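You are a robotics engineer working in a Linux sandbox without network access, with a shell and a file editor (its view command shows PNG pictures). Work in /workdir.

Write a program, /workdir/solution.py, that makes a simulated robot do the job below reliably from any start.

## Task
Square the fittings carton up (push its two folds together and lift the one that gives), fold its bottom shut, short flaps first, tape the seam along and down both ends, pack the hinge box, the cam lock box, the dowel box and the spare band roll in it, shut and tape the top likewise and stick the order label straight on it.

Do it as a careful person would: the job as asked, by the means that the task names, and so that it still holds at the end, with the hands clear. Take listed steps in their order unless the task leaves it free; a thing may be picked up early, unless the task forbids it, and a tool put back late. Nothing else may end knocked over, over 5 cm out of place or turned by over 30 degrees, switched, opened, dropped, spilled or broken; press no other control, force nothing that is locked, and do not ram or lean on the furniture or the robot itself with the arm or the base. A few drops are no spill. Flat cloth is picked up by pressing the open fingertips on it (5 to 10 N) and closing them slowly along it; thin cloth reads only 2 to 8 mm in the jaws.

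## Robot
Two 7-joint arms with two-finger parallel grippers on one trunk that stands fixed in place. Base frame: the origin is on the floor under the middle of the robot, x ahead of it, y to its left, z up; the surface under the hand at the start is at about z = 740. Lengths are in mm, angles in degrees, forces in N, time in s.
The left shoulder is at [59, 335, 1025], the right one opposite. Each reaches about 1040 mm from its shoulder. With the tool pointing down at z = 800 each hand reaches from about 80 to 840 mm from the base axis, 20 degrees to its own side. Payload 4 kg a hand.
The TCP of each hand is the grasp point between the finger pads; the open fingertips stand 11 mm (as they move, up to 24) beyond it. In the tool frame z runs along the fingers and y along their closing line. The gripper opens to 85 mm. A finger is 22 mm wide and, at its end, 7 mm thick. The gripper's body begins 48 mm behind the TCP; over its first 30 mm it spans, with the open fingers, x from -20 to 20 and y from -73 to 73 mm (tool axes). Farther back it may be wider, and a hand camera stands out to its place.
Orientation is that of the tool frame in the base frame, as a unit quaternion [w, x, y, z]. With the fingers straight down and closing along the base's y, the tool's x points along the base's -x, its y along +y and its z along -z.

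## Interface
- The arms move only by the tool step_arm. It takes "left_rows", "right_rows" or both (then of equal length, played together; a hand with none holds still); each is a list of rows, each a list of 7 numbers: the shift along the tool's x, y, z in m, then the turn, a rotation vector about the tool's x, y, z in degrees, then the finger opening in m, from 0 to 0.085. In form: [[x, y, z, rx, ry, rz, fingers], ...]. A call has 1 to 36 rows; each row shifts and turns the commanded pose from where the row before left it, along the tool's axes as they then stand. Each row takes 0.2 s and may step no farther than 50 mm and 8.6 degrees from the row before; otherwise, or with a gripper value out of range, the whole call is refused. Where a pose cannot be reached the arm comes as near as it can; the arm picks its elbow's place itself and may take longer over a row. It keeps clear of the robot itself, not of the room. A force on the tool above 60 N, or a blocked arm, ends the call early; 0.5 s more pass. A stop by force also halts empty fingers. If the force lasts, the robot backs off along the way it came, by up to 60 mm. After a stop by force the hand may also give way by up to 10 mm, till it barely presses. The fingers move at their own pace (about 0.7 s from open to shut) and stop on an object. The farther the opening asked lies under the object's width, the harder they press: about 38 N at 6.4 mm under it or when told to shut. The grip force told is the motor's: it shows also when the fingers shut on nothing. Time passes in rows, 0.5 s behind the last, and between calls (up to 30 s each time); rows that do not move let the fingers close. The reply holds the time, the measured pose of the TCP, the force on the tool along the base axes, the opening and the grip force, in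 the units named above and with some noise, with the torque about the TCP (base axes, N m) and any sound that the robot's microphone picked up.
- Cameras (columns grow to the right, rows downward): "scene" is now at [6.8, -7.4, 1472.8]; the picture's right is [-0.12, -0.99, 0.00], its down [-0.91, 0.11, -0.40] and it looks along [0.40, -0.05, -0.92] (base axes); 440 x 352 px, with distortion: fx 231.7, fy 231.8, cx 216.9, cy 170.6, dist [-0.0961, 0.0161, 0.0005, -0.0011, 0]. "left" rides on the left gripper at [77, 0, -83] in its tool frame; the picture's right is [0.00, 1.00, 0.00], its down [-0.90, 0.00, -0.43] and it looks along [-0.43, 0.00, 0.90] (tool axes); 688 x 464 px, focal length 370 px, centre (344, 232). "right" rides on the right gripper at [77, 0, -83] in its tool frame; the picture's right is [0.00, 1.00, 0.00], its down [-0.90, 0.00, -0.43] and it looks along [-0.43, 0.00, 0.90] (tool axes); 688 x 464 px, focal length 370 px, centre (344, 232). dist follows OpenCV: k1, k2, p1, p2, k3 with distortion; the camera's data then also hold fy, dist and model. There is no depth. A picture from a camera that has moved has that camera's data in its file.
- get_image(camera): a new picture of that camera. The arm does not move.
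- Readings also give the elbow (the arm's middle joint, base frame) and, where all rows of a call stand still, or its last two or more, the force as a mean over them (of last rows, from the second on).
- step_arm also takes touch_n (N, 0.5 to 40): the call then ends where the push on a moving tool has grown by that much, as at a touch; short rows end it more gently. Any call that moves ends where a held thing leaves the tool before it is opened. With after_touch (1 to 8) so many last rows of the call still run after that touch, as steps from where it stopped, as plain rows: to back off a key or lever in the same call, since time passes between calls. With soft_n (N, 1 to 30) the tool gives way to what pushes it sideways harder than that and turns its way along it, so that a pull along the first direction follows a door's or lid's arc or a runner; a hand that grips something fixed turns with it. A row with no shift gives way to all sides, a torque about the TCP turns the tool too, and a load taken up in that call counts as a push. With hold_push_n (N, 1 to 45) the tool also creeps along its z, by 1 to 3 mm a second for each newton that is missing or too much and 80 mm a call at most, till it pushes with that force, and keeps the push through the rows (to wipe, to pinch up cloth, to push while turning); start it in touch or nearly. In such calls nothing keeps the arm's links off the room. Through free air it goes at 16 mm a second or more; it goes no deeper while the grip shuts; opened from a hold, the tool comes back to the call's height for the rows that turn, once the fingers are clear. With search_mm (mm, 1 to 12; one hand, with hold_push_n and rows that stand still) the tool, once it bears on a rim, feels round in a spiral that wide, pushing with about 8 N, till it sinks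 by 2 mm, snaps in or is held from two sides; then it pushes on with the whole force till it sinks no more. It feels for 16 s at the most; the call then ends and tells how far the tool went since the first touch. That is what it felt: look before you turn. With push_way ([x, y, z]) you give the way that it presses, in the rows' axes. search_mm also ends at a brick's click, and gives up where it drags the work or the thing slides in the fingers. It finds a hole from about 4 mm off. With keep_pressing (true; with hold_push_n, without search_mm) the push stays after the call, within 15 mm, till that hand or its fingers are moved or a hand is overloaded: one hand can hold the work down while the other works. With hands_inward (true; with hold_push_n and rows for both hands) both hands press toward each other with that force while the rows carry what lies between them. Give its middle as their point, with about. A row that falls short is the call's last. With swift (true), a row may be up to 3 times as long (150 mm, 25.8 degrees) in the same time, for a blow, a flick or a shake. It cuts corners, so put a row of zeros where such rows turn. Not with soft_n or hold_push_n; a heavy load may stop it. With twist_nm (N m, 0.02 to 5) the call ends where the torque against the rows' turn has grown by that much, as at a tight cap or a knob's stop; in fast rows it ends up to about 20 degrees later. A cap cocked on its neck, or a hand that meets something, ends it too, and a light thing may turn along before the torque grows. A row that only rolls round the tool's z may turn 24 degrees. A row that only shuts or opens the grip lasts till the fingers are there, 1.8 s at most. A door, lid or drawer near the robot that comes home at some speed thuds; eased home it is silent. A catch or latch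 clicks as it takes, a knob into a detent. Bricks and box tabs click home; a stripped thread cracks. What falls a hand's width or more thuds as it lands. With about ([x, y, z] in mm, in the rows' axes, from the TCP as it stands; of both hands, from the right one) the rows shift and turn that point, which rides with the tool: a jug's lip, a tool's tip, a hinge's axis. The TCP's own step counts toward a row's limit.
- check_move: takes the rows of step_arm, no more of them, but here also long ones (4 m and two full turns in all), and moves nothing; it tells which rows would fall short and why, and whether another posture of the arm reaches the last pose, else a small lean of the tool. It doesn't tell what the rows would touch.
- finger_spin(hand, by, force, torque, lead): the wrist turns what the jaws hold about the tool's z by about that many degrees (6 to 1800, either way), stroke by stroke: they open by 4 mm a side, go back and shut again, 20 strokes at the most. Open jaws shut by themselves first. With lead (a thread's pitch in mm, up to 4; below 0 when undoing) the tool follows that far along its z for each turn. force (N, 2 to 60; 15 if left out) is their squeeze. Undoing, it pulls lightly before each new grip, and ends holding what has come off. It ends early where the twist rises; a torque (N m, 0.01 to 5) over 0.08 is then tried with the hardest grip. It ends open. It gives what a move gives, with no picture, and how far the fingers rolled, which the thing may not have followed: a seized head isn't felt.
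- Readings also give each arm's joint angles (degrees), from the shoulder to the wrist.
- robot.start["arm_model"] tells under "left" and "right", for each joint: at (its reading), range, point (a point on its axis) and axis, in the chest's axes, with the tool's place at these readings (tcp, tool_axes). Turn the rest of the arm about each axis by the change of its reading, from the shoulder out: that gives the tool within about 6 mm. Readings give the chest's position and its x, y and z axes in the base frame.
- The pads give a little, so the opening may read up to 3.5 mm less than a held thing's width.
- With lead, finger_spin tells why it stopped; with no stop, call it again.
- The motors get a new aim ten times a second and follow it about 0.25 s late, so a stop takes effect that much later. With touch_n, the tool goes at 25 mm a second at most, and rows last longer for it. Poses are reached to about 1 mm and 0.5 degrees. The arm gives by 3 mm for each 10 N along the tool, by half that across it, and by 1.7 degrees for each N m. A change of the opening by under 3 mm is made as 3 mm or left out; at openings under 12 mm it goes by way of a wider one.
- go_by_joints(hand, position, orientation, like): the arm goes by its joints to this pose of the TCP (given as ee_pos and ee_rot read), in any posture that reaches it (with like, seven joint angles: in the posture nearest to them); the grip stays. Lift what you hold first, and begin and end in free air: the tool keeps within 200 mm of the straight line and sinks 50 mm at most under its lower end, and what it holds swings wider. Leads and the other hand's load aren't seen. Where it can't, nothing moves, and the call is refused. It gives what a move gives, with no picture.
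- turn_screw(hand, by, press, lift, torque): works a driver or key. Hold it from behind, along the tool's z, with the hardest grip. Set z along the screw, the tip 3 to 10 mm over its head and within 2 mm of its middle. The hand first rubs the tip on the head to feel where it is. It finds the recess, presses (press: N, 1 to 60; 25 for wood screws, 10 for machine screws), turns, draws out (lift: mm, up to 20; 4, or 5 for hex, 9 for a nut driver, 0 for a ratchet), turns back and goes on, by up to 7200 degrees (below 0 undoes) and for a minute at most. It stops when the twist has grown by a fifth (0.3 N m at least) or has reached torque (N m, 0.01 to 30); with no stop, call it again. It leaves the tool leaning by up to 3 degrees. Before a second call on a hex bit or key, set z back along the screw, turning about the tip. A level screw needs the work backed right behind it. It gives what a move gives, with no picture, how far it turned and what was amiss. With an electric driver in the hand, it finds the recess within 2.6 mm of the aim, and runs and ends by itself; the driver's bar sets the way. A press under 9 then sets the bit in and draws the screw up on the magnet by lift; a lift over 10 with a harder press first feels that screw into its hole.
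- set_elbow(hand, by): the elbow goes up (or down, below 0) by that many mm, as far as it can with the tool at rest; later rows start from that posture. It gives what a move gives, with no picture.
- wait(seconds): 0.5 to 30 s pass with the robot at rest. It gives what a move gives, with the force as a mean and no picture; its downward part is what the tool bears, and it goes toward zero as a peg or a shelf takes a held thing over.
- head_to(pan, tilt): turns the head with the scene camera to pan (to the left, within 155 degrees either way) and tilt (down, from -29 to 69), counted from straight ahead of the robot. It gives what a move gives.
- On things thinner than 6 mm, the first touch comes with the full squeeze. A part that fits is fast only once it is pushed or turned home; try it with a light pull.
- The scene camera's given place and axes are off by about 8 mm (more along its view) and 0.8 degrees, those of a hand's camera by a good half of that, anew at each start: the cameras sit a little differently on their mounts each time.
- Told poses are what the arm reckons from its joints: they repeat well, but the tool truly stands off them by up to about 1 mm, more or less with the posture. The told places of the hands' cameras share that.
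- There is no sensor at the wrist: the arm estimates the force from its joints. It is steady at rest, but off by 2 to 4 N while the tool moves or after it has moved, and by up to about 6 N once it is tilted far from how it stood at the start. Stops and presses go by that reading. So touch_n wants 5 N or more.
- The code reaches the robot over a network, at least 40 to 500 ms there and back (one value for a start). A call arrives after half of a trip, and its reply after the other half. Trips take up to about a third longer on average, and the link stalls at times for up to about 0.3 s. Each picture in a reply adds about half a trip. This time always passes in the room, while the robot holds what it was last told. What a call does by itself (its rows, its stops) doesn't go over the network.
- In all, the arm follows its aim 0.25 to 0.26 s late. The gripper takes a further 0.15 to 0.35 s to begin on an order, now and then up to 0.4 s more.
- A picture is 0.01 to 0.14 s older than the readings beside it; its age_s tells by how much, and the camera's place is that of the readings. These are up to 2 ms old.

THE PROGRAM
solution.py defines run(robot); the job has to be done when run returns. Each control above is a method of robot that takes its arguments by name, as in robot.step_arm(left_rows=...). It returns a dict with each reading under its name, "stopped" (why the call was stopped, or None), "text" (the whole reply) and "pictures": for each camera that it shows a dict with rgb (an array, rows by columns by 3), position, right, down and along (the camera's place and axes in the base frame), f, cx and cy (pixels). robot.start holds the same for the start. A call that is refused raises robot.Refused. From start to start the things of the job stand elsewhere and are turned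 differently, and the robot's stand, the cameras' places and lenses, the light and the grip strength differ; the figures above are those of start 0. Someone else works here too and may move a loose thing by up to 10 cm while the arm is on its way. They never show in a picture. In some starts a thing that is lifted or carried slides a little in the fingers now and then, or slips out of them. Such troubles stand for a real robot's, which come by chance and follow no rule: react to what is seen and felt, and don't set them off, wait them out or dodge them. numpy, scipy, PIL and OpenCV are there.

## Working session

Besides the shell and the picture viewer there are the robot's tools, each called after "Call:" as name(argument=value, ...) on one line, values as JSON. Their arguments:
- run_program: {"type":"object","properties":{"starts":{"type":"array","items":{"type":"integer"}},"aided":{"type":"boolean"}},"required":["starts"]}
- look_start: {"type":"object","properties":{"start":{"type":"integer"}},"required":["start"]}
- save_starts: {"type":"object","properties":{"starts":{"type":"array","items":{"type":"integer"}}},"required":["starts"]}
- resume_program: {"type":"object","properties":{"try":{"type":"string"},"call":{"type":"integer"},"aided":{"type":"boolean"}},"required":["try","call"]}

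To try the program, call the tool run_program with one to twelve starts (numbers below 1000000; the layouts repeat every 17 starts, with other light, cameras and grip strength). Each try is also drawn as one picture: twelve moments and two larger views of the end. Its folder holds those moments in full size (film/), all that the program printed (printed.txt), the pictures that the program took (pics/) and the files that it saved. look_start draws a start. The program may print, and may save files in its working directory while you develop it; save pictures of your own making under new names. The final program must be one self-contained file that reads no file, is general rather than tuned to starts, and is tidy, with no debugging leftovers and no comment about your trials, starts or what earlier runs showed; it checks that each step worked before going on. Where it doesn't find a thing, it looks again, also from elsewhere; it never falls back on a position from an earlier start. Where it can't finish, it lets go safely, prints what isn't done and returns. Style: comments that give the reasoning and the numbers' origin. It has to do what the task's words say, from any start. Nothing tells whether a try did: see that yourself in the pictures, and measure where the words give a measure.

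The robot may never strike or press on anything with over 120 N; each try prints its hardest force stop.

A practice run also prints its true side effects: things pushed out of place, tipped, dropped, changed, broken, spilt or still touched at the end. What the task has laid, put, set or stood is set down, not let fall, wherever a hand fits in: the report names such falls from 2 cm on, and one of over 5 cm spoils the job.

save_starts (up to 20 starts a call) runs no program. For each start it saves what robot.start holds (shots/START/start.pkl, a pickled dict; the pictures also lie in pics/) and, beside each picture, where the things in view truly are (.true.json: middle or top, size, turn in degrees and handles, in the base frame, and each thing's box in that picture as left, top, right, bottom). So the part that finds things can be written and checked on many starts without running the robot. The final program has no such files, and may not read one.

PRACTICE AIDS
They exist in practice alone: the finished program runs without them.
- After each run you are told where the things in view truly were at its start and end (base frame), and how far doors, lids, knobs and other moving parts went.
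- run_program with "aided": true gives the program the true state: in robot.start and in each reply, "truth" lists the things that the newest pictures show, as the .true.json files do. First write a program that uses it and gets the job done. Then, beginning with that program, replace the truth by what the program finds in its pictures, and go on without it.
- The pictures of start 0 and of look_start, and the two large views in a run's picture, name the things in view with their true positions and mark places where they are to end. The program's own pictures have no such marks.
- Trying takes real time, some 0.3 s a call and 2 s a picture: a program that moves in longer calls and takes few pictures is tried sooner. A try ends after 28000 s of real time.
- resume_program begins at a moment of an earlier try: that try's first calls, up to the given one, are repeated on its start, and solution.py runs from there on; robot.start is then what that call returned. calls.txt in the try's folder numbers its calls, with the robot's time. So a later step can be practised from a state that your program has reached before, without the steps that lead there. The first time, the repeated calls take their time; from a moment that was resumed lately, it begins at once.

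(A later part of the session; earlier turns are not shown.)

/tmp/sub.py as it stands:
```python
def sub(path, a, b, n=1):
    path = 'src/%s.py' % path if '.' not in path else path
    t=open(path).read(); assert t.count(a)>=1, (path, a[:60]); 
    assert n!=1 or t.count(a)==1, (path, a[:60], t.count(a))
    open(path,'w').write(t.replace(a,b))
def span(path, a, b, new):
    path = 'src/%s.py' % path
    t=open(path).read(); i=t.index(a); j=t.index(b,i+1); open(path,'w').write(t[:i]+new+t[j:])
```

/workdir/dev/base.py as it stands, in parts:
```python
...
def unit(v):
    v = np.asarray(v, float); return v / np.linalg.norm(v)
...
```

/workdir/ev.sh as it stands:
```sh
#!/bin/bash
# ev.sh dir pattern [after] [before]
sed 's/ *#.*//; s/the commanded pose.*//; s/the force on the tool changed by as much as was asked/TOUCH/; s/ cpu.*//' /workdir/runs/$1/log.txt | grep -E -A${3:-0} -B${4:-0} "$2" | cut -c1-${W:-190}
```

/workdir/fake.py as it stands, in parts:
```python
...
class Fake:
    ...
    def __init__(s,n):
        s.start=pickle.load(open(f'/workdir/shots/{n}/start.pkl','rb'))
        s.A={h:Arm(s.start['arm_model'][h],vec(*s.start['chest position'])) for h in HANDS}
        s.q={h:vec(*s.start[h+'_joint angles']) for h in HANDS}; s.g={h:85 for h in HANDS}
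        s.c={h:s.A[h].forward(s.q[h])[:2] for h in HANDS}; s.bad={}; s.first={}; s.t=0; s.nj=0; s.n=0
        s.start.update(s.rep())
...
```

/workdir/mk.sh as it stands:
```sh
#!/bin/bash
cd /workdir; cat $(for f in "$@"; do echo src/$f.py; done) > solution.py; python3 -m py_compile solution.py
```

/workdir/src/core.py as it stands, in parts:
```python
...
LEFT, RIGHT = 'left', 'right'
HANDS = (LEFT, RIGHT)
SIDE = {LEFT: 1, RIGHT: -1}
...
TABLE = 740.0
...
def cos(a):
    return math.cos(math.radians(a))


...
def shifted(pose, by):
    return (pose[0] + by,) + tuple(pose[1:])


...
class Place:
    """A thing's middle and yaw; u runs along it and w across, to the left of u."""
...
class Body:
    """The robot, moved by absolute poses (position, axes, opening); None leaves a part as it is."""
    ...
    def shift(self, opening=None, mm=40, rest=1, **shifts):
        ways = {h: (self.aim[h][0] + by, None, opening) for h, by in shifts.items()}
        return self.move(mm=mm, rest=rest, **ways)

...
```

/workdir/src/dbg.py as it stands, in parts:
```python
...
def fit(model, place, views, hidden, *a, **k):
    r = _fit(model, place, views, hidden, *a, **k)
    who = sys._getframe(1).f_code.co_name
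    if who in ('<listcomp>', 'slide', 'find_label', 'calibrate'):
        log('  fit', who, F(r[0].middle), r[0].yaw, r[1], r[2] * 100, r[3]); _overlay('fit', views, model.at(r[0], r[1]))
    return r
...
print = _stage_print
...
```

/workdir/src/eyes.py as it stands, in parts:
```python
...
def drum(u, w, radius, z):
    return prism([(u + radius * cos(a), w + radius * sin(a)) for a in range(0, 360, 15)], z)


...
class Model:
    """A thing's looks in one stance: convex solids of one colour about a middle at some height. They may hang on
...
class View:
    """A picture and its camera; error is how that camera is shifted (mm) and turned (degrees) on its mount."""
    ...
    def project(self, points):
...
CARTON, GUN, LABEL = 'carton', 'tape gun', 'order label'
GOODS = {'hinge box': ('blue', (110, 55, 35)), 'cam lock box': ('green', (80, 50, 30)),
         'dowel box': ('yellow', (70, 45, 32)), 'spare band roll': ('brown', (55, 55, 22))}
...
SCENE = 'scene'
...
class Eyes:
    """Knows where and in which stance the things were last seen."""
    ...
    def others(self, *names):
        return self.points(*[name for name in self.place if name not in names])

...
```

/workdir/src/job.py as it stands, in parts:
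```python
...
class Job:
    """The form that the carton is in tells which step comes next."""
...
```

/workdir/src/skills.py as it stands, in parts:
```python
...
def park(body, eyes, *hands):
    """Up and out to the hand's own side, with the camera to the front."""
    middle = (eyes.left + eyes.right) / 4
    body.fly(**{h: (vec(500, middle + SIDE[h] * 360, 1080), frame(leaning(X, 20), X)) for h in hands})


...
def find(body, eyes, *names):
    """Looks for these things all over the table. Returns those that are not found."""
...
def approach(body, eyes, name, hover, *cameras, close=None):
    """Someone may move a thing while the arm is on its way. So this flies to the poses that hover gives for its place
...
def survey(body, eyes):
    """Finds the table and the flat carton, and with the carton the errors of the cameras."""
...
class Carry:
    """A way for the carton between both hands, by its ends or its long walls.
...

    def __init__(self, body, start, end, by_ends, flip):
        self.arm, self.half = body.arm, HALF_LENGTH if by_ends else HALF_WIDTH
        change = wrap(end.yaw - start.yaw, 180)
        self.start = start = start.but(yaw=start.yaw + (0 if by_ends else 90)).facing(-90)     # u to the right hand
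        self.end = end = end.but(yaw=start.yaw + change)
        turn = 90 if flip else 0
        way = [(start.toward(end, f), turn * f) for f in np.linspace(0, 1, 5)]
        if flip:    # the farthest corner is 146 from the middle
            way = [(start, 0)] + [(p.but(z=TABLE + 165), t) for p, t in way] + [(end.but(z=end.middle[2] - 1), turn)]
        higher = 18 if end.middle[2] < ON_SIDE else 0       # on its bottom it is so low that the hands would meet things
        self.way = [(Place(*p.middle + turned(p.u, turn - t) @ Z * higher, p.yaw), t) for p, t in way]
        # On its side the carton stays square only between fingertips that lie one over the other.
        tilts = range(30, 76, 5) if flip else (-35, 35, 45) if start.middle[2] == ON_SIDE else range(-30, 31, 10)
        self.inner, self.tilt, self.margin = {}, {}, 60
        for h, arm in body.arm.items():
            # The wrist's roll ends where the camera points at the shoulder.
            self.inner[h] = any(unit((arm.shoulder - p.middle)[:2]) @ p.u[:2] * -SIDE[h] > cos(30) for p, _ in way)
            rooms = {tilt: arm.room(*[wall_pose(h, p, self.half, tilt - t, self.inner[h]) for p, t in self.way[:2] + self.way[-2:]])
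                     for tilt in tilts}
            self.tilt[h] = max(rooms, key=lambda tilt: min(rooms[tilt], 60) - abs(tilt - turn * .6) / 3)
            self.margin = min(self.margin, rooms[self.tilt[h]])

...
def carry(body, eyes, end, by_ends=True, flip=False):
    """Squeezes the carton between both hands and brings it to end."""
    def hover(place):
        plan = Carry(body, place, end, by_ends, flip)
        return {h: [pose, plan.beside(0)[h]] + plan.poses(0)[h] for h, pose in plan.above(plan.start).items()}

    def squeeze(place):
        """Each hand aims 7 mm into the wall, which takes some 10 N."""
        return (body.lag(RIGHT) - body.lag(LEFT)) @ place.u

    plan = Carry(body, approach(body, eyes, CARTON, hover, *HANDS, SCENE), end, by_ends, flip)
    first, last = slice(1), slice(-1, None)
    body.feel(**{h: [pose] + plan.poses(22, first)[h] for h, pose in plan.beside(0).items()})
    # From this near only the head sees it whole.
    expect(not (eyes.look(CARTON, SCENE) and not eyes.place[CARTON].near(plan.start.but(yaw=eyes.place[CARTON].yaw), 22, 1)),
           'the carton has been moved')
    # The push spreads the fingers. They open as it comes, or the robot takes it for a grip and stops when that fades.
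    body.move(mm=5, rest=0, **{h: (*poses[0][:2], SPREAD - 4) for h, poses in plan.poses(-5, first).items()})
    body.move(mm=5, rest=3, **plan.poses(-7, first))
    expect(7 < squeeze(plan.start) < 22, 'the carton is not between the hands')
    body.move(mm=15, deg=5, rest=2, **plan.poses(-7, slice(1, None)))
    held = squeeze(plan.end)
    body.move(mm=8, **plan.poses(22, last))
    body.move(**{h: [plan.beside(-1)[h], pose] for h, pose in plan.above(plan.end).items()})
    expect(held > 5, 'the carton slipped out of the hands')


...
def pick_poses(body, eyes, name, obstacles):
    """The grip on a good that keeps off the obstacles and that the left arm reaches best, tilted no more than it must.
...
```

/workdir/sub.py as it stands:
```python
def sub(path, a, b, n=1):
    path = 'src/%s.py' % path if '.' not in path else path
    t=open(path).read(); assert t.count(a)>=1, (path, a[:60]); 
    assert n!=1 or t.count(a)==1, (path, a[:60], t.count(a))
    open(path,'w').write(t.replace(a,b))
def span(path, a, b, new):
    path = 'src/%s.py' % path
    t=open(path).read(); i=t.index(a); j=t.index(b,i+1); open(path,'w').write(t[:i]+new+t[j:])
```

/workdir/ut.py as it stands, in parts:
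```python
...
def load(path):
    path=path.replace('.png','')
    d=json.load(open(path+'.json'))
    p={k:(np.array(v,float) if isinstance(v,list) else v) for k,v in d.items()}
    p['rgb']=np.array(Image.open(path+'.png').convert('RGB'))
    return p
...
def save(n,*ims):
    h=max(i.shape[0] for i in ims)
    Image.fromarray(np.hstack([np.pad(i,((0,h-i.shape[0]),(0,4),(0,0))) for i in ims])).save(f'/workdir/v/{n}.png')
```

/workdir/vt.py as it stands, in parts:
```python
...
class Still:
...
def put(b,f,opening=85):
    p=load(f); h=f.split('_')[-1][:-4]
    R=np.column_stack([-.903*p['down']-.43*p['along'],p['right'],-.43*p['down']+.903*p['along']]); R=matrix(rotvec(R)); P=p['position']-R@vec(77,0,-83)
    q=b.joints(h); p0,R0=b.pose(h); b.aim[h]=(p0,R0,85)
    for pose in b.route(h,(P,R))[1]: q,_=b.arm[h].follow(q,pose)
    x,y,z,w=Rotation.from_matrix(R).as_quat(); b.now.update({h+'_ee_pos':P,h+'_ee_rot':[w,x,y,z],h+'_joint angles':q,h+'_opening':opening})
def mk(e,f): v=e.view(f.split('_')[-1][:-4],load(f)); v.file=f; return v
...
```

```bash
cd /workdir && for s in 9 10 11 12 13 14 15 2; do echo "-- $s"; grep -A22 "label_spot" runs/056_start$s/log.txt | grep -E "take_label:184[02]|by_joints" | sed 's/ e\[[^#]*#/ #/' | cut -c1-110 | head -5; done;  grep -A14 "label_spot" runs/056_start9/log.txt | tail -14 | sed 's/ e\[[^#]*#/ #/' | cut -c1-110
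```

```text
-- 9
441 by_joints:386 J l[460 178 1149] # t1018 [46 3 2 95 -146 -72 48]
443 take_label:1840  l[654 -284 959] # t1026 [69 62 40 85 -173 38 -130] [-24 37 -43 55 25 72 -11]
445 take_label:1840  l[653 -285 868] # t1028 [82 92 78 84 -176 45 -175]
447 take_label:1842  l[652 -287 864] # t1030 [82 92 78 83 -176 44 -175]
452 by_joints:386 J l[499 412 1150] # t1051 [-74 18 -82 85 20 73 -6]
-- 10
472 take_label:1840  l[542 -330 973] # t1146 [16 81 -87 84 -44 -42 -154] [-58 27 -68 81 24 65 -9]
473 by_joints:386 J l[542 -330 973] # t1159 [39 49 -18 85 14 -17 94]
475 take_label:1840  l[542 -330 877] # t1161 [40 58 -16 86 13 -28 96]
477 take_label:1842  l[562 -367 824] # t1166 [42 68 -17 75 14 -26 97]
-- 11
449 take_label:1840  l[654 -258 976] # t1079 [6 81 -89 64 75 32 97] [-30 34 -50 64 27 69 -14]
450 by_joints:386 J l[654 -259 977] # t1082 [9 68 -61 64 22 18 128]
452 take_label:1840  l[653 -258 882] # t1084 [8 76 -60 67 26 10 131]
454 take_label:1842  l[664 -297 826] # t1089 [14 84 -62 57 28 11 134]
-- 12
497 by_joints:386 J l[369 179 966] # t1149 [-5 42 -96 127 -112 -95 -19]
498 take_label:1840  l[493 -378 968] # t1154 [23 88 -94 84 -32 -51 -157] [-71 22 -66 86 13 63 6]
499 by_joints:386 J l[493 -379 968] # t1170 [39 54 -32 85 -13 -26 126]
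501 take_label:1840  l[493 -380 878] # t1171 [40 62 -31 83 -11 -28 127]
503 take_label:1842  l[513 -415 824] # t1176 [43 71 -30 72 -9 -26 127]
-- 13
517 take_label:1840  l[630 -354 977] # t1160 [19 80 -85 52 72 30 99] [-50 52 -95 65 -118 -86 157]
518 by_joints:386 J l[631 -354 977] # t1165 [24 67 -48 51 3 20 137]
520 take_label:1840  l[633 -354 882] # t1167 [22 76 -52 54 6 12 142]
522 take_label:1842  l[644 -392 826] # t1171 [29 85 -52 40 3 15 149]
-- 14
492 take_label:1840  l[626 -344 976] # t1157 [19 85 -97 44 63 42 122] [-41 28 -42 70 13 66 3]
493 by_joints:386 J l[626 -343 977] # t1160 [21 72 -56 44 4 33 148]
495 take_label:1840  l[627 -343 882] # t1162 [20 80 -59 47 5 25 154]
497 take_label:1842  l[630 -383 826] # t1167 [27 88 -60 34 6 28 158]
-- 15
573 by_joints:386 J l[458 173 1058] # t1521 [-21 28 -90 108 -116 -81 18]
575 take_label:1840  l[481 -457 955] # t1530 [52 67 -32 72 -22 -48 134] [-71 25 -59 80 11 65 15]
577 take_label:1840  l[481 -458 859] # t1533 [53 78 -31 69 -15 -52 128]
579 take_label:1842  l[508 -492 818] # t1538 [55 86 -30 52 -14 -45 129]
584 by_joints:386 J l[609 223 953] # t1554 [-20 60 -0 76 111 -96 49]
-- 2
549 by_joints:386 J l[460 178 1150] # t1282 [-20 12 -74 93 -134 -80 39]
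551 take_label:1840  l[535 -250 963] # t1292 [2 71 -67 96 6 -16 150] [-45 15 -50 88 10 59 -6]
553 take_label:1840  l[522 -255 869] # t1294 [11 77 -58 102 6 -44 147]
555 take_label:1842  l[543 -293 822] # t1298 [15 84 -57 92 10 -40 147]
REFUSED by_joints:386 the robot refused go_by_joints: it found no way there; nothing moved
460 by_joints:386 J l[634 458 1084] # t1066 [-21 22 -0 77 -19 60 26]
461 take_label:1840  l[654 -286 959] # t1071 [36 58 -20 83 -10 -39 114] [-30 43 -63 54 41 77 -18]
  see order  1.0 r sh [100] [732 -338 815] y-345.7   moved [-0 1] 0 err [-1 0] 0.3 cpu 0.0
463 take_label:1840  l[653 -284 864] # t1073 [36 68 -19 81 -5 -47 111]
  see order  1.0 r sh [100] [732 -338 815] y-345.7   moved [0 -0] -0 err [-1 0] 0.3 cpu 0.0
465 take_label:1842  l[685 -314 820] # t1078 [38 77 -18 68 -3 -42 110]
466 take_label:1843  l[685 -314 820] # t1080 [38 77 -18 68 -3 -42 110]
467 take_label:1845  l[666 -319 844] # t1083 [39 73 -19 72 -6 -43 112]
468 take_label:1846  l[627 -328 964] # t1085 [42 58 -18 79 -18 -38 118]
469 stick_label:1882  l[602 239 951] # t1089 [-38 56 -22 97 111 -70 56] [14 39 -51 71 47 56 -86]
  see carton 0.6 r+s sh [62 63 18 35 10] [623 158 790] y-13.8 form 10 [0 90 90 90 90] moved [1 2] 0  cpu 0.8
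472 stick_label:1884  l[603 239 888] # t1092 [-37 63 -21 96 110 -68 63]
  fit slide [-0 -0 0] -0.0 [2.1 1.  1.2] 77.4 53
474 stick_label:1890  l[605 240 855] # t1095 [-37 68 -21 95 110 -67 67]
```

```bash
cd /workdir && cat > ed.py <<'EOF'
from sub import *
sub('skills', '''    def __init__(self, body, start, end, by_ends, flip):''', '''    def __init__(self, body, start, end, by_ends, flip, inner=()):''')
sub('skills', '''        self.inner, self.tilt, self.margin = {}, {}, 60
''', '''        self.inner, self.tilt, self.margin = dict(inner), {}, 60
''')
sub('skills', '''            self.inner[h] = any(unit((arm.shoulder - p.middle)[:2]) @ p.u[:2] * -SIDE[h] > cos(30) for p, _ in way)''',
'''            self.inner.setdefault(h, any(unit((arm.shoulder - p.middle)[:2]) @ p.u[:2] * -SIDE[h] > cos(30) for p, _ in way))''')
sub('skills', '''    def hover(place):
        plan = Carry(body, place, end, by_ends, flip)
        return''', '''    def hover(place):
        plan = Carry(body, place, end, by_ends, flip)
        inner.update(plan.inner)        # the wrists are then set for that
        return''')
sub('skills', '''    plan = Carry(body, approach(body, eyes, CARTON, hover, *HANDS, SCENE), end, by_ends, flip)
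''', '''    inner = {}
    plan = Carry(body, approach(body, eyes, CARTON, hover, *HANDS, SCENE), end, by_ends, flip, inner)
''')
EOF
python3 ed.py; cat > src/vis.py <<'EOF'

def run(robot):
    job = Job(robot); body, eyes = job.body, job.eyes
    survey(body, eyes)
    print('missing', find(body, eyes, GUN, LABEL, *GOODS))
    park(body, eyes, RIGHT)
    for name in ['spare band roll']:
        def hover(_):
            _, grip, above = pick_poses(body, eyes, name, eyes.others(name))
            return {LEFT: [above, grip]}
        def close(_):
            return {LEFT: shifted(pick_poses(body, eyes, name, eyes.others(name))[1], 55 * Z)}
        approach(body, eyes, name, hover, LEFT, close=close)
        body.shift(left=100 * Z)
EOF
./mk.sh core eyes skills job dbg vis; grep -n "gun_slide\|lay_gun" fake.py
```

```text
55:        if set(names)&{'take_gun','lay_gun','pick_gun_up','drag_gun'}: ob.pop(GUN,None)
```

Call:
run_program(starts=[4,7,9,15], aided=true)

```text
start 4: the program ran to its end; ended at 77 s after 26 calls; force stops 0; side effects: none; picture: runs/057_start4/film.png
truly, at the start (base frame, mm): fittings carton middle [629.0, 211.0, 742.0], turned -83.0 degrees; hinge box middle [844.0, 366.0, 757.0], turned -37.0 degrees; fittings carton inside top [587.0, 206.0, 818.0], turned -83.0 degrees; cam lock box middle [747.0, 531.0, 755.0], turned 127.0 degrees; dowel box middle [624.0, 387.0, 756.0], turned -2.0 degrees; spare band roll middle [651.0, 558.0, 751.0], turned 14.0 degrees; order label middle [643.0, -290.0, 815.0], turned -121.0 degrees; fittings carton back bottom flap middle [561.0, 52.0, 751.0], turned to 0.0 degrees (shut 90.0, open 0.0); fittings carton right bottom flap middle [569.0, 18.0, 744.0], turned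 to -0.0 degrees (shut 90.0, open 0.0); fittings carton front bottom flap middle [544.0, 201.0, 742.0], turned to 0.0 degrees (shut 90.0, open 0.0); fittings carton left bottom flap middle [543.0, 236.0, 748.0], turned to 0.0 degrees (shut 90.0, open 0.0); fittings carton back wall middle [647.0, 62.0, 751.0], turned to 178.0 degrees (shut 90.0, open 0.0); fittings carton left wall middle [625.0, 246.0, 748.0], turned to 2.0 degrees (shut 90.0, open 0.0); fittings carton left top flap middle [707.0, 256.0, 748.0], turned to 0.0 degrees (shut 90.0, open 0.0); fittings carton front top flap middle [715.0, 221.0, 742.0], turned to 0.0 degrees (shut 90.0, open 0.0)
truly, at the end (base frame, mm): hinge box middle [844.0, 366.0, 757.0], turned -37.0 degrees; fittings carton inside top [587.0, 206.0, 818.0], turned -83.0 degrees; cam lock box middle [747.0, 531.0, 755.0], turned 127.0 degrees; dowel box middle [624.0, 387.0, 756.0], turned -2.0 degrees; spare band roll middle [651.0, 558.0, 751.0], turned 14.0 degrees; order label middle [643.0, -290.0, 815.0], turned -121.0 degrees; fittings carton left top flap middle [707.0, 256.0, 748.0], turned to 0.0 degrees (shut 90.0, open 0.0); order label dispenser middle [686.0, -316.0, 777.0], turned -121.0 degrees; fittings carton left wall middle [625.0, 246.0, 748.0], turned to 2.0 degrees (shut 90.0, open 0.0); fittings carton left bottom flap middle [543.0, 236.0, 748.0], turned to 0.0 degrees (shut 90.0, open 0.0); fittings carton front bottom flap middle [544.0, 201.0, 742.0], turned to 0.0 degrees (shut 90.0, open 0.0); red tape gun middle [711.0, -133.0, 769.0], turned -5.0 degrees
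truly, parts that move: fittings carton back bottom flap turns from 90 (shut) to 0 (open) degrees: 0 at the start, 0 to 0 on the way, 0 at the end; fittings carton right bottom flap turns from 90 (shut) to 0 (open) degrees: -0 at the start, -0 to -0 on the way, -0 at the end; fittings carton front bottom flap turns from 90 (shut) to 0 (open) degrees: 0 at the start, 0 to 0 on the way, 0 at the end; fittings carton left bottom flap turns from 90 (shut) to 0 (open) degrees: 0 at the start, 0 to 0 on the way, 0 at the end; fittings carton back wall turns from 90 (shut) to 0 (open) degrees: 178 at the start, 178 to 178 on the way, 178 at the end; fittings carton left wall turns from 90 (shut) to 0 (open) degrees: 2 at the start, 2 to 2 on the way, 2 at the end; fittings carton left top flap turns from 90 (shut) to 0 (open) degrees: 0 at the start, 0 to 0 on the way, 0 at the end; fittings carton front top flap turns from 90 (shut) to 0 (open) degrees: 0 at the start, 0 to 0 on the way, 0 at the end
missing []

start 7: the program ran to its end; ended at 88 s after 36 calls; force stops 0; side effects: none; picture: runs/057_start7/film.png
truly, at the start (base frame, mm): fittings carton middle [572.0, 152.0, 742.0], turned -93.0 degrees; hinge box middle [675.0, 403.0, 757.0], turned -143.0 degrees; fittings carton inside top [530.0, 154.0, 818.0], turned -93.0 degrees; cam lock box middle [534.0, 429.0, 755.0], turned 67.0 degrees; dowel box middle [538.0, 318.0, 756.0], turned 161.0 degrees; spare band roll middle [861.0, 281.0, 751.0], turned 56.0 degrees; order label middle [546.0, -393.0, 815.0], turned -82.0 degrees; fittings carton back bottom flap middle [478.0, 7.0, 751.0], turned to 0.0 degrees (shut 90.0, open 0.0); fittings carton left bottom flap middle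 [492.0, 192.0, 748.0], turned to 0.0 degrees (shut 90.0, open 0.0); fittings carton left wall middle [574.0, 187.0, 748.0], turned to 2.0 degrees (shut 90.0, open 0.0); fittings carton back wall middle [564.0, 2.0, 751.0], turned to 178.0 degrees (shut 90.0, open 0.0); fittings carton left top flap middle [656.0, 183.0, 748.0], turned to 0.0 degrees (shut 90.0, open 0.0); fittings carton front bottom flap middle [486.0, 157.0, 742.0], turned to 0.0 degrees (shut 90.0, open 0.0); fittings carton front top flap middle [658.0, 147.0, 742.0], turned to 0.0 degrees (shut 90.0, open 0.0); fittings carton back top flap middle [650.0, -2.0, 751.0], turned to 0.0 degrees (shut 90.0, open 0.0); red tape gun middle [618.0, -245.0, 769.0], turned 0.0 degrees
truly, at the end (base frame, mm): hinge box middle [675.0, 403.0, 757.0], turned -143.0 degrees; fittings carton inside top [530.0, 154.0, 818.0], turned -93.0 degrees; cam lock box middle [534.0, 429.0, 755.0], turned 67.0 degrees; dowel box middle [538.0, 318.0, 756.0], turned 161.0 degrees; spare band roll middle [861.0, 281.0, 751.0], turned 56.0 degrees; order label middle [546.0, -393.0, 815.0], turned -82.0 degrees; fittings carton left top flap middle [656.0, 183.0, 748.0], turned to 0.0 degrees (shut 90.0, open 0.0); strap box middle [1040.0, 480.0, 780.0], turned -86.0 degrees; order label dispenser middle [596.0, -386.0, 777.0], turned -82.0 degrees; fittings carton left wall middle [574.0, 187.0, 748.0], turned to 2.0 degrees (shut 90.0, open 0.0); carton leaflet middle [928.0, -60.0, 873.0], turned -95.0 degrees; red tape gun middle [618.0, -245.0, 769.0], turned 0.0 degrees; fittings carton back top flap middle [650.0, -2.0, 751.0], turned to 0.0 degrees (shut 90.0, open 0.0); fittings carton left bottom flap middle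 [492.0, 192.0, 748.0], turned to 0.0 degrees (shut 90.0, open 0.0); fittings carton right top flap middle [644.0, -37.0, 744.0], turned to -0.0 degrees (shut 90.0, open 0.0); fittings carton front bottom flap middle [486.0, 157.0, 742.0], turned to 0.0 degrees (shut 90.0, open 0.0)
truly, parts that move: fittings carton back bottom flap turns from 90 (shut) to 0 (open) degrees: 0 at the start, 0 to 0 on the way, 0 at the end; fittings carton left bottom flap turns from 90 (shut) to 0 (open) degrees: 0 at the start, 0 to 0 on the way, 0 at the end; fittings carton left wall turns from 90 (shut) to 0 (open) degrees: 2 at the start, 2 to 2 on the way, 2 at the end; fittings carton back wall turns from 90 (shut) to 0 (open) degrees: 178 at the start, 178 to 178 on the way, 178 at the end; fittings carton left top flap turns from 90 (shut) to 0 (open) degrees: 0 at the start, 0 to 0 on the way, 0 at the end; fittings carton front bottom flap turns from 90 (shut) to 0 (open) degrees: 0 at the start, 0 to 0 on the way, 0 at the end; fittings carton front top flap turns from 90 (shut) to 0 (open) degrees: 0 at the start, 0 to 0 on the way, 0 at the end; fittings carton back top flap turns from 90 (shut) to 0 (open) degrees: 0 at the start, 0 to 0 on the way, 0 at the end
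missing []

start 9: the program ran to its end; ended at 78 s after 34 calls; force stops 0; side effects: none; picture: runs/057_start9/film.png
truly, at the start (base frame, mm): fittings carton middle [685.0, 230.0, 742.0], turned -94.0 degrees; hinge box middle [732.0, 509.0, 757.0], turned 8.0 degrees; fittings carton inside top [643.0, 233.0, 818.0], turned -94.0 degrees; cam lock box middle [624.0, 459.0, 755.0], turned -88.0 degrees; dowel box middle [540.0, 439.0, 756.0], turned -41.0 degrees; spare band roll middle [541.0, 608.0, 751.0], turned -155.0 degrees; order label middle [733.0, -338.0, 815.0], turned -76.0 degrees; fittings carton left bottom flap middle [605.0, 271.0, 748.0], turned to 0.0 degrees (shut 90.0, open 0.0); fittings carton right bottom flap middle [591.0, 51.0, 744.0], turned to -0.0 degrees (shut 90.0, open 0.0); fittings carton front bottom flap middle [599.0, 236.0, 742.0], turned to 0.0 degrees (shut 90.0, open 0.0); fittings carton back bottom flap middle [589.0, 86.0, 751.0], turned to 0.0 degrees (shut 90.0, open 0.0); fittings carton left wall middle [687.0, 265.0, 748.0], turned to 2.0 degrees (shut 90.0, open 0.0)
truly, at the end (base frame, mm): hinge box middle [732.0, 509.0, 757.0], turned 8.0 degrees; fittings carton inside top [643.0, 233.0, 818.0], turned -94.0 degrees; cam lock box middle [624.0, 459.0, 755.0], turned -88.0 degrees; dowel box middle [540.0, 439.0, 756.0], turned -41.0 degrees; spare band roll middle [541.0, 608.0, 751.0], turned -155.0 degrees; order label middle [733.0, -338.0, 815.0], turned -76.0 degrees; fittings carton left bottom flap middle [605.0, 271.0, 748.0], turned to 0.0 degrees (shut 90.0, open 0.0); red tape gun middle [663.0, -151.0, 769.0], turned -9.0 degrees; fittings carton left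 wall middle [687.0, 265.0, 748.0], turned to 2.0 degrees (shut 90.0, open 0.0); order label dispenser middle [782.0, -326.0, 777.0], turned -76.0 degrees; fittings carton front bottom flap middle [599.0, 236.0, 742.0], turned to 0.0 degrees (shut 90.0, open 0.0)
truly, parts that move: fittings carton left bottom flap turns from 90 (shut) to 0 (open) degrees: 0 at the start, 0 to 0 on the way, 0 at the end; fittings carton right bottom flap turns from 90 (shut) to 0 (open) degrees: -0 at the start, -0 to -0 on the way, -0 at the end; fittings carton front bottom flap turns from 90 (shut) to 0 (open) degrees: 0 at the start, 0 to 0 on the way, 0 at the end; fittings carton back bottom flap turns from 90 (shut) to 0 (open) degrees: 0 at the start, 0 to 0 on the way, 0 at the end; fittings carton left wall turns from 90 (shut) to 0 (open) degrees: 2 at the start, 2 to 2 on the way, 2 at the end; fittings carton left top flap turns from 90 (shut) to 0 (open) degrees: 0 at the start, 0 to 0 on the way, 0 at the end; fittings carton back wall turns from 90 (shut) to 0 (open) degrees: 178 at the start, 178 to 178 on the way, 178 at the end; fittings carton back top flap turns from 90 (shut) to 0 (open) degrees: 0 at the start, 0 to 0 on the way, 0 at the end
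missing []

start 15: the program crashed; ended at 85 s after 31 calls; force stops 0; side effects: none; picture: runs/057_start15/film.png
truly, at the start (base frame, mm): fittings carton middle [528.0, 55.0, 742.0], turned -87.0 degrees; hinge box middle [788.0, 189.0, 757.0], turned 3.0 degrees; fittings carton inside top [485.0, 53.0, 818.0], turned -87.0 degrees; cam lock box middle [637.0, 233.0, 755.0], turned -61.0 degrees; dowel box middle [769.0, 91.0, 756.0], turned -174.0 degrees; spare band roll middle [527.0, 336.0, 751.0], turned 178.0 degrees; order label middle [555.0, -514.0, 815.0], turned -71.0 degrees; fittings carton back wall middle [535.0, -95.0, 751.0], turned to 178.0 degrees (shut 90.0, open 0.0); fittings carton back bottom flap middle [449.0, -99.0, 751.0], turned to 0.0 degrees (shut 90.0, open 0.0); fittings carton back top flap middle [621.0, -90.0, 751.0], turned to 0.0 degrees (shut 90.0, open 0.0); fittings carton front bottom flap middle [441.0, 51.0, 742.0], turned to 0.0 degrees (shut 90.0, open 0.0); fittings carton front top flap middle [614.0, 60.0, 742.0], turned to 0.0 degrees (shut 90.0, open 0.0); fittings carton left wall middle [526.0, 90.0, 748.0], turned to 2.0 degrees (shut 90.0, open 0.0); fittings carton left bottom flap middle [443.0, 86.0, 748.0], turned to 0.0 degrees (shut 90.0, open 0.0); red tape gun middle [652.0, -331.0, 769.0], turned 1.0 degrees; fittings carton left top flap middle [608.0, 94.0, 748.0], turned to 0.0 degrees (shut 90.0, open 0.0)
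truly, at the end (base frame, mm): hinge box middle [788.0, 189.0, 757.0], turned 3.0 degrees; fittings carton inside top [485.0, 53.0, 818.0], turned -87.0 degrees; cam lock box middle [637.0, 233.0, 755.0], turned -61.0 degrees; dowel box middle [769.0, 91.0, 756.0], turned -174.0 degrees; spare band roll middle [527.0, 336.0, 751.0], turned 178.0 degrees; order label middle [555.0, -514.0, 815.0], turned -71.0 degrees; order label dispenser middle [603.0, -498.0, 777.0], turned -71.0 degrees; fittings carton left wall middle [526.0, 90.0, 748.0], turned to 2.0 degrees (shut 90.0, open 0.0); fittings carton left bottom flap middle [443.0, 86.0, 748.0], turned to 0.0 degrees (shut 90.0, open 0.0); fittings carton left top flap middle [608.0, 94.0, 748.0], turned to 0.0 degrees (shut 90.0, open 0.0); fittings carton front bottom flap middle [441.0, 51.0, 742.0], turned to 0.0 degrees (shut 90.0, open 0.0); red tape gun middle [652.0, -331.0, 769.0], turned 1.0 degrees; fittings carton front top flap middle [614.0, 60.0, 742.0], turned to 0.0 degrees (shut 90.0, open 0.0); fittings carton back wall middle [535.0, -95.0, 751.0], turned to 178.0 degrees (shut 90.0, open 0.0); fittings carton back bottom flap middle [449.0, -99.0, 751.0], turned to 0.0 degrees (shut 90.0, open 0.0); fittings carton right bottom flap middle [455.0, -134.0, 744.0], turned to -0.0 degrees (shut 90.0, open 0.0)
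truly, parts that move: fittings carton back wall turns from 90 (shut) to 0 (open) degrees: 178 at the start, 178 to 178 on the way, 178 at the end; fittings carton back bottom flap turns from 90 (shut) to 0 (open) degrees: 0 at the start, 0 to 0 on the way, 0 at the end; fittings carton back top flap turns from 90 (shut) to 0 (open) degrees: 0 at the start, 0 to 0 on the way, 0 at the end; fittings carton front bottom flap turns from 90 (shut) to 0 (open) degrees: 0 at the start, 0 to 0 on the way, 0 at the end; fittings carton front top flap turns from 90 (shut) to 0 (open) degrees: 0 at the start, 0 to 0 on the way, 0 at the end; fittings carton left wall turns from 90 (shut) to 0 (open) degrees: 2 at the start, 2 to 2 on the way, 2 at the end; fittings carton left bottom flap turns from 90 (shut) to 0 (open) degrees: 0 at the start, 0 to 0 on the way, 0 at the end; fittings carton left top flap turns from 90 (shut) to 0 (open) degrees: 0 at the start, 0 to 0 on the way, 0 at the end
missing ['spare band roll']
Traceback (most recent call last):
  File "solution.py", line 2493, in run
    approach(body, eyes, name, hover, LEFT, close=close)
    ~~~~~~~~^^^^^^^^^^^^^^^^^^^^^^^^^^^^^^^^^^^^^^^^^^^^
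  File "solution.py", line 1037, in approach
    before = eyes.place[name]
             ~~~~~~~~~~^^^^^^
KeyError: 'spare band roll'
```

```bash
cd /workdir && for s in 4 7 9 15; do echo "== $s"; ./ev.sh 057_start$s "see (spare|cam|hinge|dowel)" | grep -v '^--' | cut -c1-130; done; ls runs/057_start15/pics | tr '\n' ' '
```

```text
== 4
  see hinge  0.9 l+r+s sh [89 33 33 23 29 10 6 43 0 0 0 0] [842 364 740] y-36.9    err [-2 -2] 0.1
  see cam lo 0.9 l+r+s sh [16 38 92 19 32 14 31 34 0 0 0 0] [746 531 740] y-52.9    err [-1 -0] 0.1
  see dowel  0.8 l+r+s sh [78 21 33 24 40 14 8 24 0 0 0 0] [623 386 740] y-182.0    err [-1 -1] 0.0
  see spare  0.0 l+r+s sh [40 30 20 20 23 0 0 0]  
  see spare  0.7 l+r+s sh [73 43 43 37 53 0] [651 558 740] y-7.9    err [-0 -0] -21.9
  see spare  0.6 l sh [60 60 35 31 29 22 28 0 0] [651 557 740] y-7.6   moved [-0 -0] 0 err [-0 -1] -21.6
  see spare  0.6 l sh [57 58 31 10 36 29 21 0 0] [651 556 740] y0.2   moved [0 -1] 8 err [-0 -2] -13.8
== 7
  see hinge  0.9 l+r+s sh [89 8 13 8 8 21 1 26 0 0 0 0] [676 403 740] y-143.3    err [1 -0] -0.3
  see cam lo 0.0 l+r+s sh [45 45 18 32 13 22 37 13 0 0 0 0]  
  see dowel  0.7 l+r+s sh [70 33 13 38 30 27 23 32 0 0 0 0] [538 320 740] y-18.8    err [0 2] 0.2
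  see spare  0.6 l+r+s sh [53 50 41 34 59 0 0] [853 283 740] y-91.4    err [-8 2] 32.6
  see cam lo 0.0 l+r+s sh [34 32 5 25 16 11 24 13 0 0 0 0]  
  see spare  0.5 l+r+s sh [23 34 52 26 33 25 35 0 0] [860 280 740] y-91.0   moved [8 -2] 0 err [-1 -1] 33.0
  see cam lo 0.0 l+r+s sh [37 20 17 23 20 13 27 20 0 0 0 0]  
  see spare  0.7 l+r+s sh [67 67 20 13 34 33 35 0 0 7 0] [862 281 740] y-91.0   moved [1 1] 0 err [1 0] 33.0
  see cam lo 0.8 l+r+s sh [83 27 83 16 14 26 41 15 0 0 0 0] [535 430 740] y-112.8    err [1 1] 0.2
  see spare  0.6 l sh [58 60 32 25 30 20 18 0 0] [862 281 740] y-91.2   moved [-0 0] -0 err [1 0] 32.8
  see spare  0.6 l sh [62 62 14 15 22 15 21 0 0] [863 282 740] y-91.4   moved [1 0] -0 err [2 1] 32.6
== 9
  see hinge  0.9 l+r+s sh [87 38 31 13 12 37 32 10 0 0 0 0] [732 509 740] y-171.6    err [-0 -0] 0.4
  see cam lo 0.8 l+r+s sh [85 15 43 25 24 18 9 14 0 0 0 0] [623 458 740] y-88.7    err [-1 -1] -0.7
  see dowel  0.7 l+r+s sh [70 14 15 18 30 58 22 26 0 0 0 0] [539 439 740] y-41.2    err [-1 -0] -0.2
  see spare  0.0 l+r+s sh [0 10 13 3 47 0]  
  see spare  0.0 l+r+s sh [23 49 33 37 17 0]  
  see spare  0.0 l+r+s sh [7 10 13 3 17 0]  
  see spare  0.6 l+r+s sh [63 54 48 27 30 0] [541 609 740] y-0.4    err [-0 1] -25.4
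  see spare  0.6 l sh [65 62 30 27 31 20 30 0 0] [541 608 740] y-0.0   moved [0 -1] 0 err [0 -0] -25.0
  see spare  0.6 l sh [62 62 21 26 16 30 13 0 0] [541 607 740] y-0.9   moved [-0 -1] -1 err [0 -1] -25.9
== 15
  see hinge  0.9 l+r+s sh [93 14 34 33 15 11 11 10 0 0 0 0] [787 189 740] y-177.5    err [-1 0] -0.5
  see cam lo 0.8 l+r+s sh [80 15 18 28 13 30 14 19 0 0 0 0] [636 234 740] y-61.0    err [-1 1] 0.0
  see dowel  0.6 l+r+s sh [60 17 14 15 58 36 6 9 0 0 0 0] [768 92 740] y-174.3    err [-1 1] -0.3
  see spare  0.0 l+r+s sh [47 28 25 39 30 23 0 27 20]  
  see spare  0.0 l+r+s sh [25 45 41 46 17 46 0 19]  
  see spare  0.0 l+r+s sh [27 36 34 28 41 0 29]  
  see spare  0.0 l+r+s sh [33 50 31 41 32 35 0]  
000_left.json 000_left.png 000_right.json 000_right.png 000_scene.json 000_scene.png 009_scene.json 009_scene.png 013_left.json 013_left.png 014_right.json 014_right.png 017_left.json 017_left.png 018_right.json 018_right.png 021_left.json 021_left.png 022_right.json 022_right.png 023_scene.json 023_scene.png 026_left.json 026_left.png 027_right.json 027_right.png 028_scene.json 028_scene.png 031_left.json 031_left.png 032_right.json 032_right.png 033_scene.json 033_scene.png 036_left.json 036_left.png 037_right.json 037_right.png 038_scene.json 038_scene.png 
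```

```bash
cd /workdir && ls runs/057_start4/pics runs/057_start7/pics | grep png | tr '\n' ' '; tail -1 runs/057_start4/log.txt | cut -c1-200; python3 - <<'EOF'
import json
for f in ['shots/4/pics/000_left.true.json','shots/7/pics/000_left.true.json','shots/15/pics/000_left.true.json']:
    try:
        T=json.load(open('/workdir/'+f)); T=T['things'] if isinstance(T,dict) else T
        print([t for t in T if 'spare' in t['name']])
    except Exception as e: print(e)
EOF
ls shots/4 shots/4/*
```

```text
000_left.png 000_right.png 000_scene.png 009_scene.png 011_left.png 012_right.png 015_left.png 016_right.png 019_left.png 020_right.png 021_scene.png 024_left.png 025_right.png 026_scene.png 030_left.png 033_left.png 000_left.png 000_right.png 000_scene.png 009_scene.png 011_left.png 012_right.png 015_left.png 016_right.png 019_left.png 020_right.png 021_scene.png 024_left.png 025_right.png 026_scene.png 029_left.png 030_right.png 031_scene.png 035_left.png 036_right.png 037_scene.png 041_left.png 043_left.png 26 run:2494  l[651 557 923] e[0 -0 0] F[2 -1 2] g81/0 | W 2 . . B 0 . 0 . T 0 . 0 .  # t76 [-38 58 -51 50 42 86 1]
[{'name': 'spare band roll', 'centre': [651.0, 558.0, 751.0], 'size': [55.0, 57.0, 22.0], 'yaw': 14.0, 'tilt': 0, 'foot_top_z': [740.0, 762.0], 'box': [341, 253, 398, 313]}]
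[{'name': 'spare band roll', 'centre': [861.0, 281.0, 751.0], 'size': [55.0, 57.0, 22.0], 'yaw': 56.0, 'tilt': 0, 'foot_top_z': [740.0, 762.0], 'box': [218, 401, 269, 450]}]
[{'name': 'spare band roll', 'centre': [527.0, 336.0, 751.0], 'size': [55.0, 57.0, 22.0], 'yaw': 178.0, 'tilt': 0, 'foot_top_z': [740.0, 762.0], 'box': [380, 171, 441, 232]}]
shots/4/start.pkl

shots/4:
pics
start.pkl

shots/4/pics:
000_left.json
000_left.png
000_left.true.json
000_right.json
000_right.png
000_right.true.json
000_scene.json
000_scene.png
000_scene.true.json
```

```bash
cd /workdir && python3 - <<'EOF'
from vt import *
from PIL import Image
ims=[]
for run,k,c in (('057_start4','030_left',(651,558)),('057_start4','033_left',(651,558)),('057_start7','041_left',(861,281)),('057_start7','043_left',(861,281)),('057_start15','021_left',(527,336)),('057_start15','026_left',(527,336)),('057_start15','023_scene',(527,336)),('057_start4','019_left',(651,558))):
    p=load(f'runs/{run}/pics/{k}.png'); v=View('left',p,np.zeros(6))
    g=np.arange(-45,45,.3); U,W=np.meshgrid(g,g); P=np.stack([c[0]+U,c[1]+W,np.full_like(U,762)],-1)
    uv=v.project(P).astype(np.float32); im=cv2.remap(p['rgb'],uv[...,0],uv[...,1],cv2.INTER_CUBIC)
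    ims.append(im)
Image.fromarray(np.vstack([np.hstack(ims[:4]),np.hstack(ims[4:])])).save('v/a.png')
EOF
```

```text
(no output)
```

View /workdir/v/a.png

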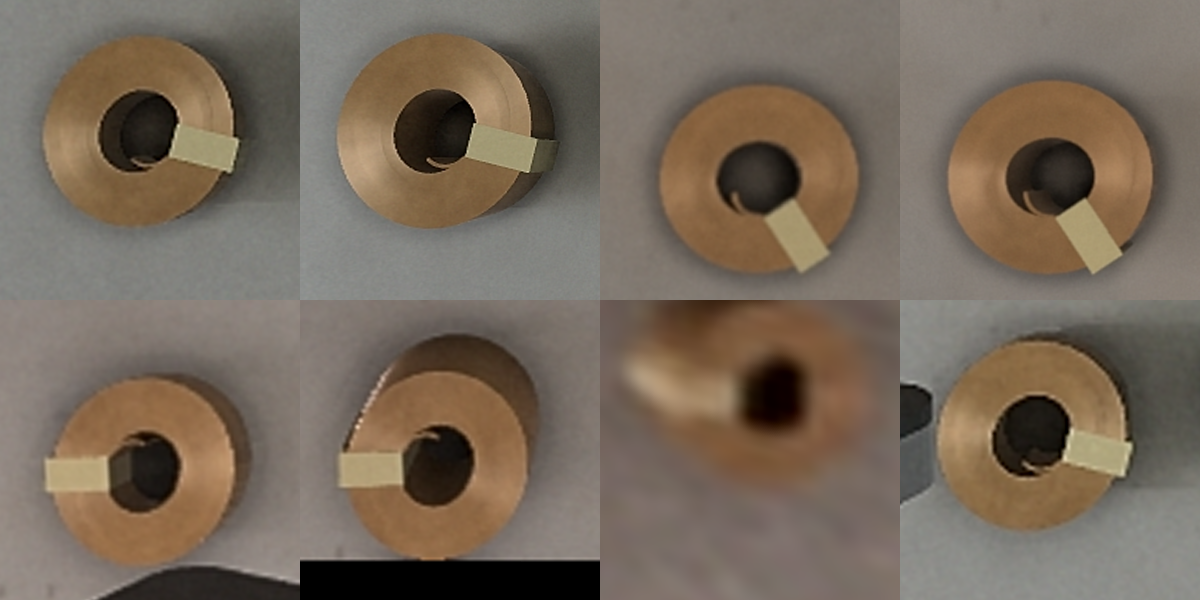

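```bash
cd /workdir && for s in 9 10 11 12 13 14 2; do grep -A6 "see spare.* l sh" runs/056_start$s/log.txt | grep -m1 "take_good:1704" | sed 's/|.*//' ; done; cat > t13.py <<'EOF'
from vt import *
cases=(('057_start4',('030_left','033_left','019_left','024_left','021_scene'),(651,558)),('057_start7',('041_left','043_left','019_left','024_left','029_left','021_scene'),(861,281)),('057_start15',('021_left','026_left','031_left','036_left','023_scene'),(527,336)))
for label,z in (('top',(22,)),('full',(0,22))):
  for r in (27.5,28.3,28.75,29.3):
    out=[]
    for run,ks,c in cases:
        b=Body(Still(int(run.split('start')[1]))); e=Eyes(b); e.left=600
        for k in ks:
            f=f'runs/{run}/pics/{k}.png'
            if 'scene' not in k: put(b,f)
            v=mk(e,f); m=Model('brown',[drum(0,0,r,z)],period=10)
            p,_,share,looks=fit(m,Place(*c,TABLE,0),[v],[v.hidden*('scene' not in k)])
            out.append('%d/%d'%(100*share,looks))
    print(label,r,*out)
EOF
python3 t13.py
```

```text
313 take_good:1704  l[541 608 768] e[0 -1 0] F[2 -0 4] g57/32 
342 take_good:1704  l[425 281 768] e[0 0 0] F[1 -3 2] g55/20 
322 take_good:1704  l[496 513 769] e[-0 -1 1] F[-0 -2 -1] g57/20 
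362 take_good:1704  l[591 347 768] e[0 -0 0] F[1 -1 -1] g56/18 
388 take_good:1704  l[772 479 768] e[-1 -1 0] F[2 1 0] g56/18 
366 take_good:1704  l[506 470 768] e[1 -0 0] F[3 0 -1] g57/19 
25 take_good:1704  l[548 367 768] e[-0 -0 0] F[-1 -0 0] g56/25 
top 27.5 47/48 22/75 93/15 73/26 0/0 58/48 26/72 54/24 51/31 62/24 0/0 92/13 75/44 0/0 86/30 0/0
top 28.3 85/48 57/76 82/17 81/27 0/0 58/48 26/72 83/24 45/35 91/24 0/0 92/13 20/48 0/0 86/38 0/0
top 28.75 95/48 67/77 86/22 88/26 0/0 81/48 38/72 91/24 48/39 95/24 0/0 87/16 22/48 0/0 83/43 0/0
top 29.3 89/48 93/78 87/24 81/27 0/0 93/48 68/77 79/24 45/42 95/24 0/0 84/19 22/48 0/0 78/46 50/2
full 27.5 70/51 51/80 87/16 63/22 50/2 58/48 42/76 78/28 67/28 73/26 0/2 80/15 76/46 0/0 84/33 0/2
full 28.3 68/51 61/80 88/17 79/29 50/2 58/48 46/76 89/28 83/30 96/26 0/2 85/14 77/49 0/0 83/36 0/2
full 28.75 72/50 62/80 94/19 86/30 50/2 81/48 61/76 85/28 84/33 96/26 0/2 83/18 77/48 0/0 85/40 0/2
full 29.3 66/50 70/80 95/20 80/31 50/2 93/48 92/76 82/28 82/35 92/26 0/2 84/19 74/47 0/0 84/44 0/2
```

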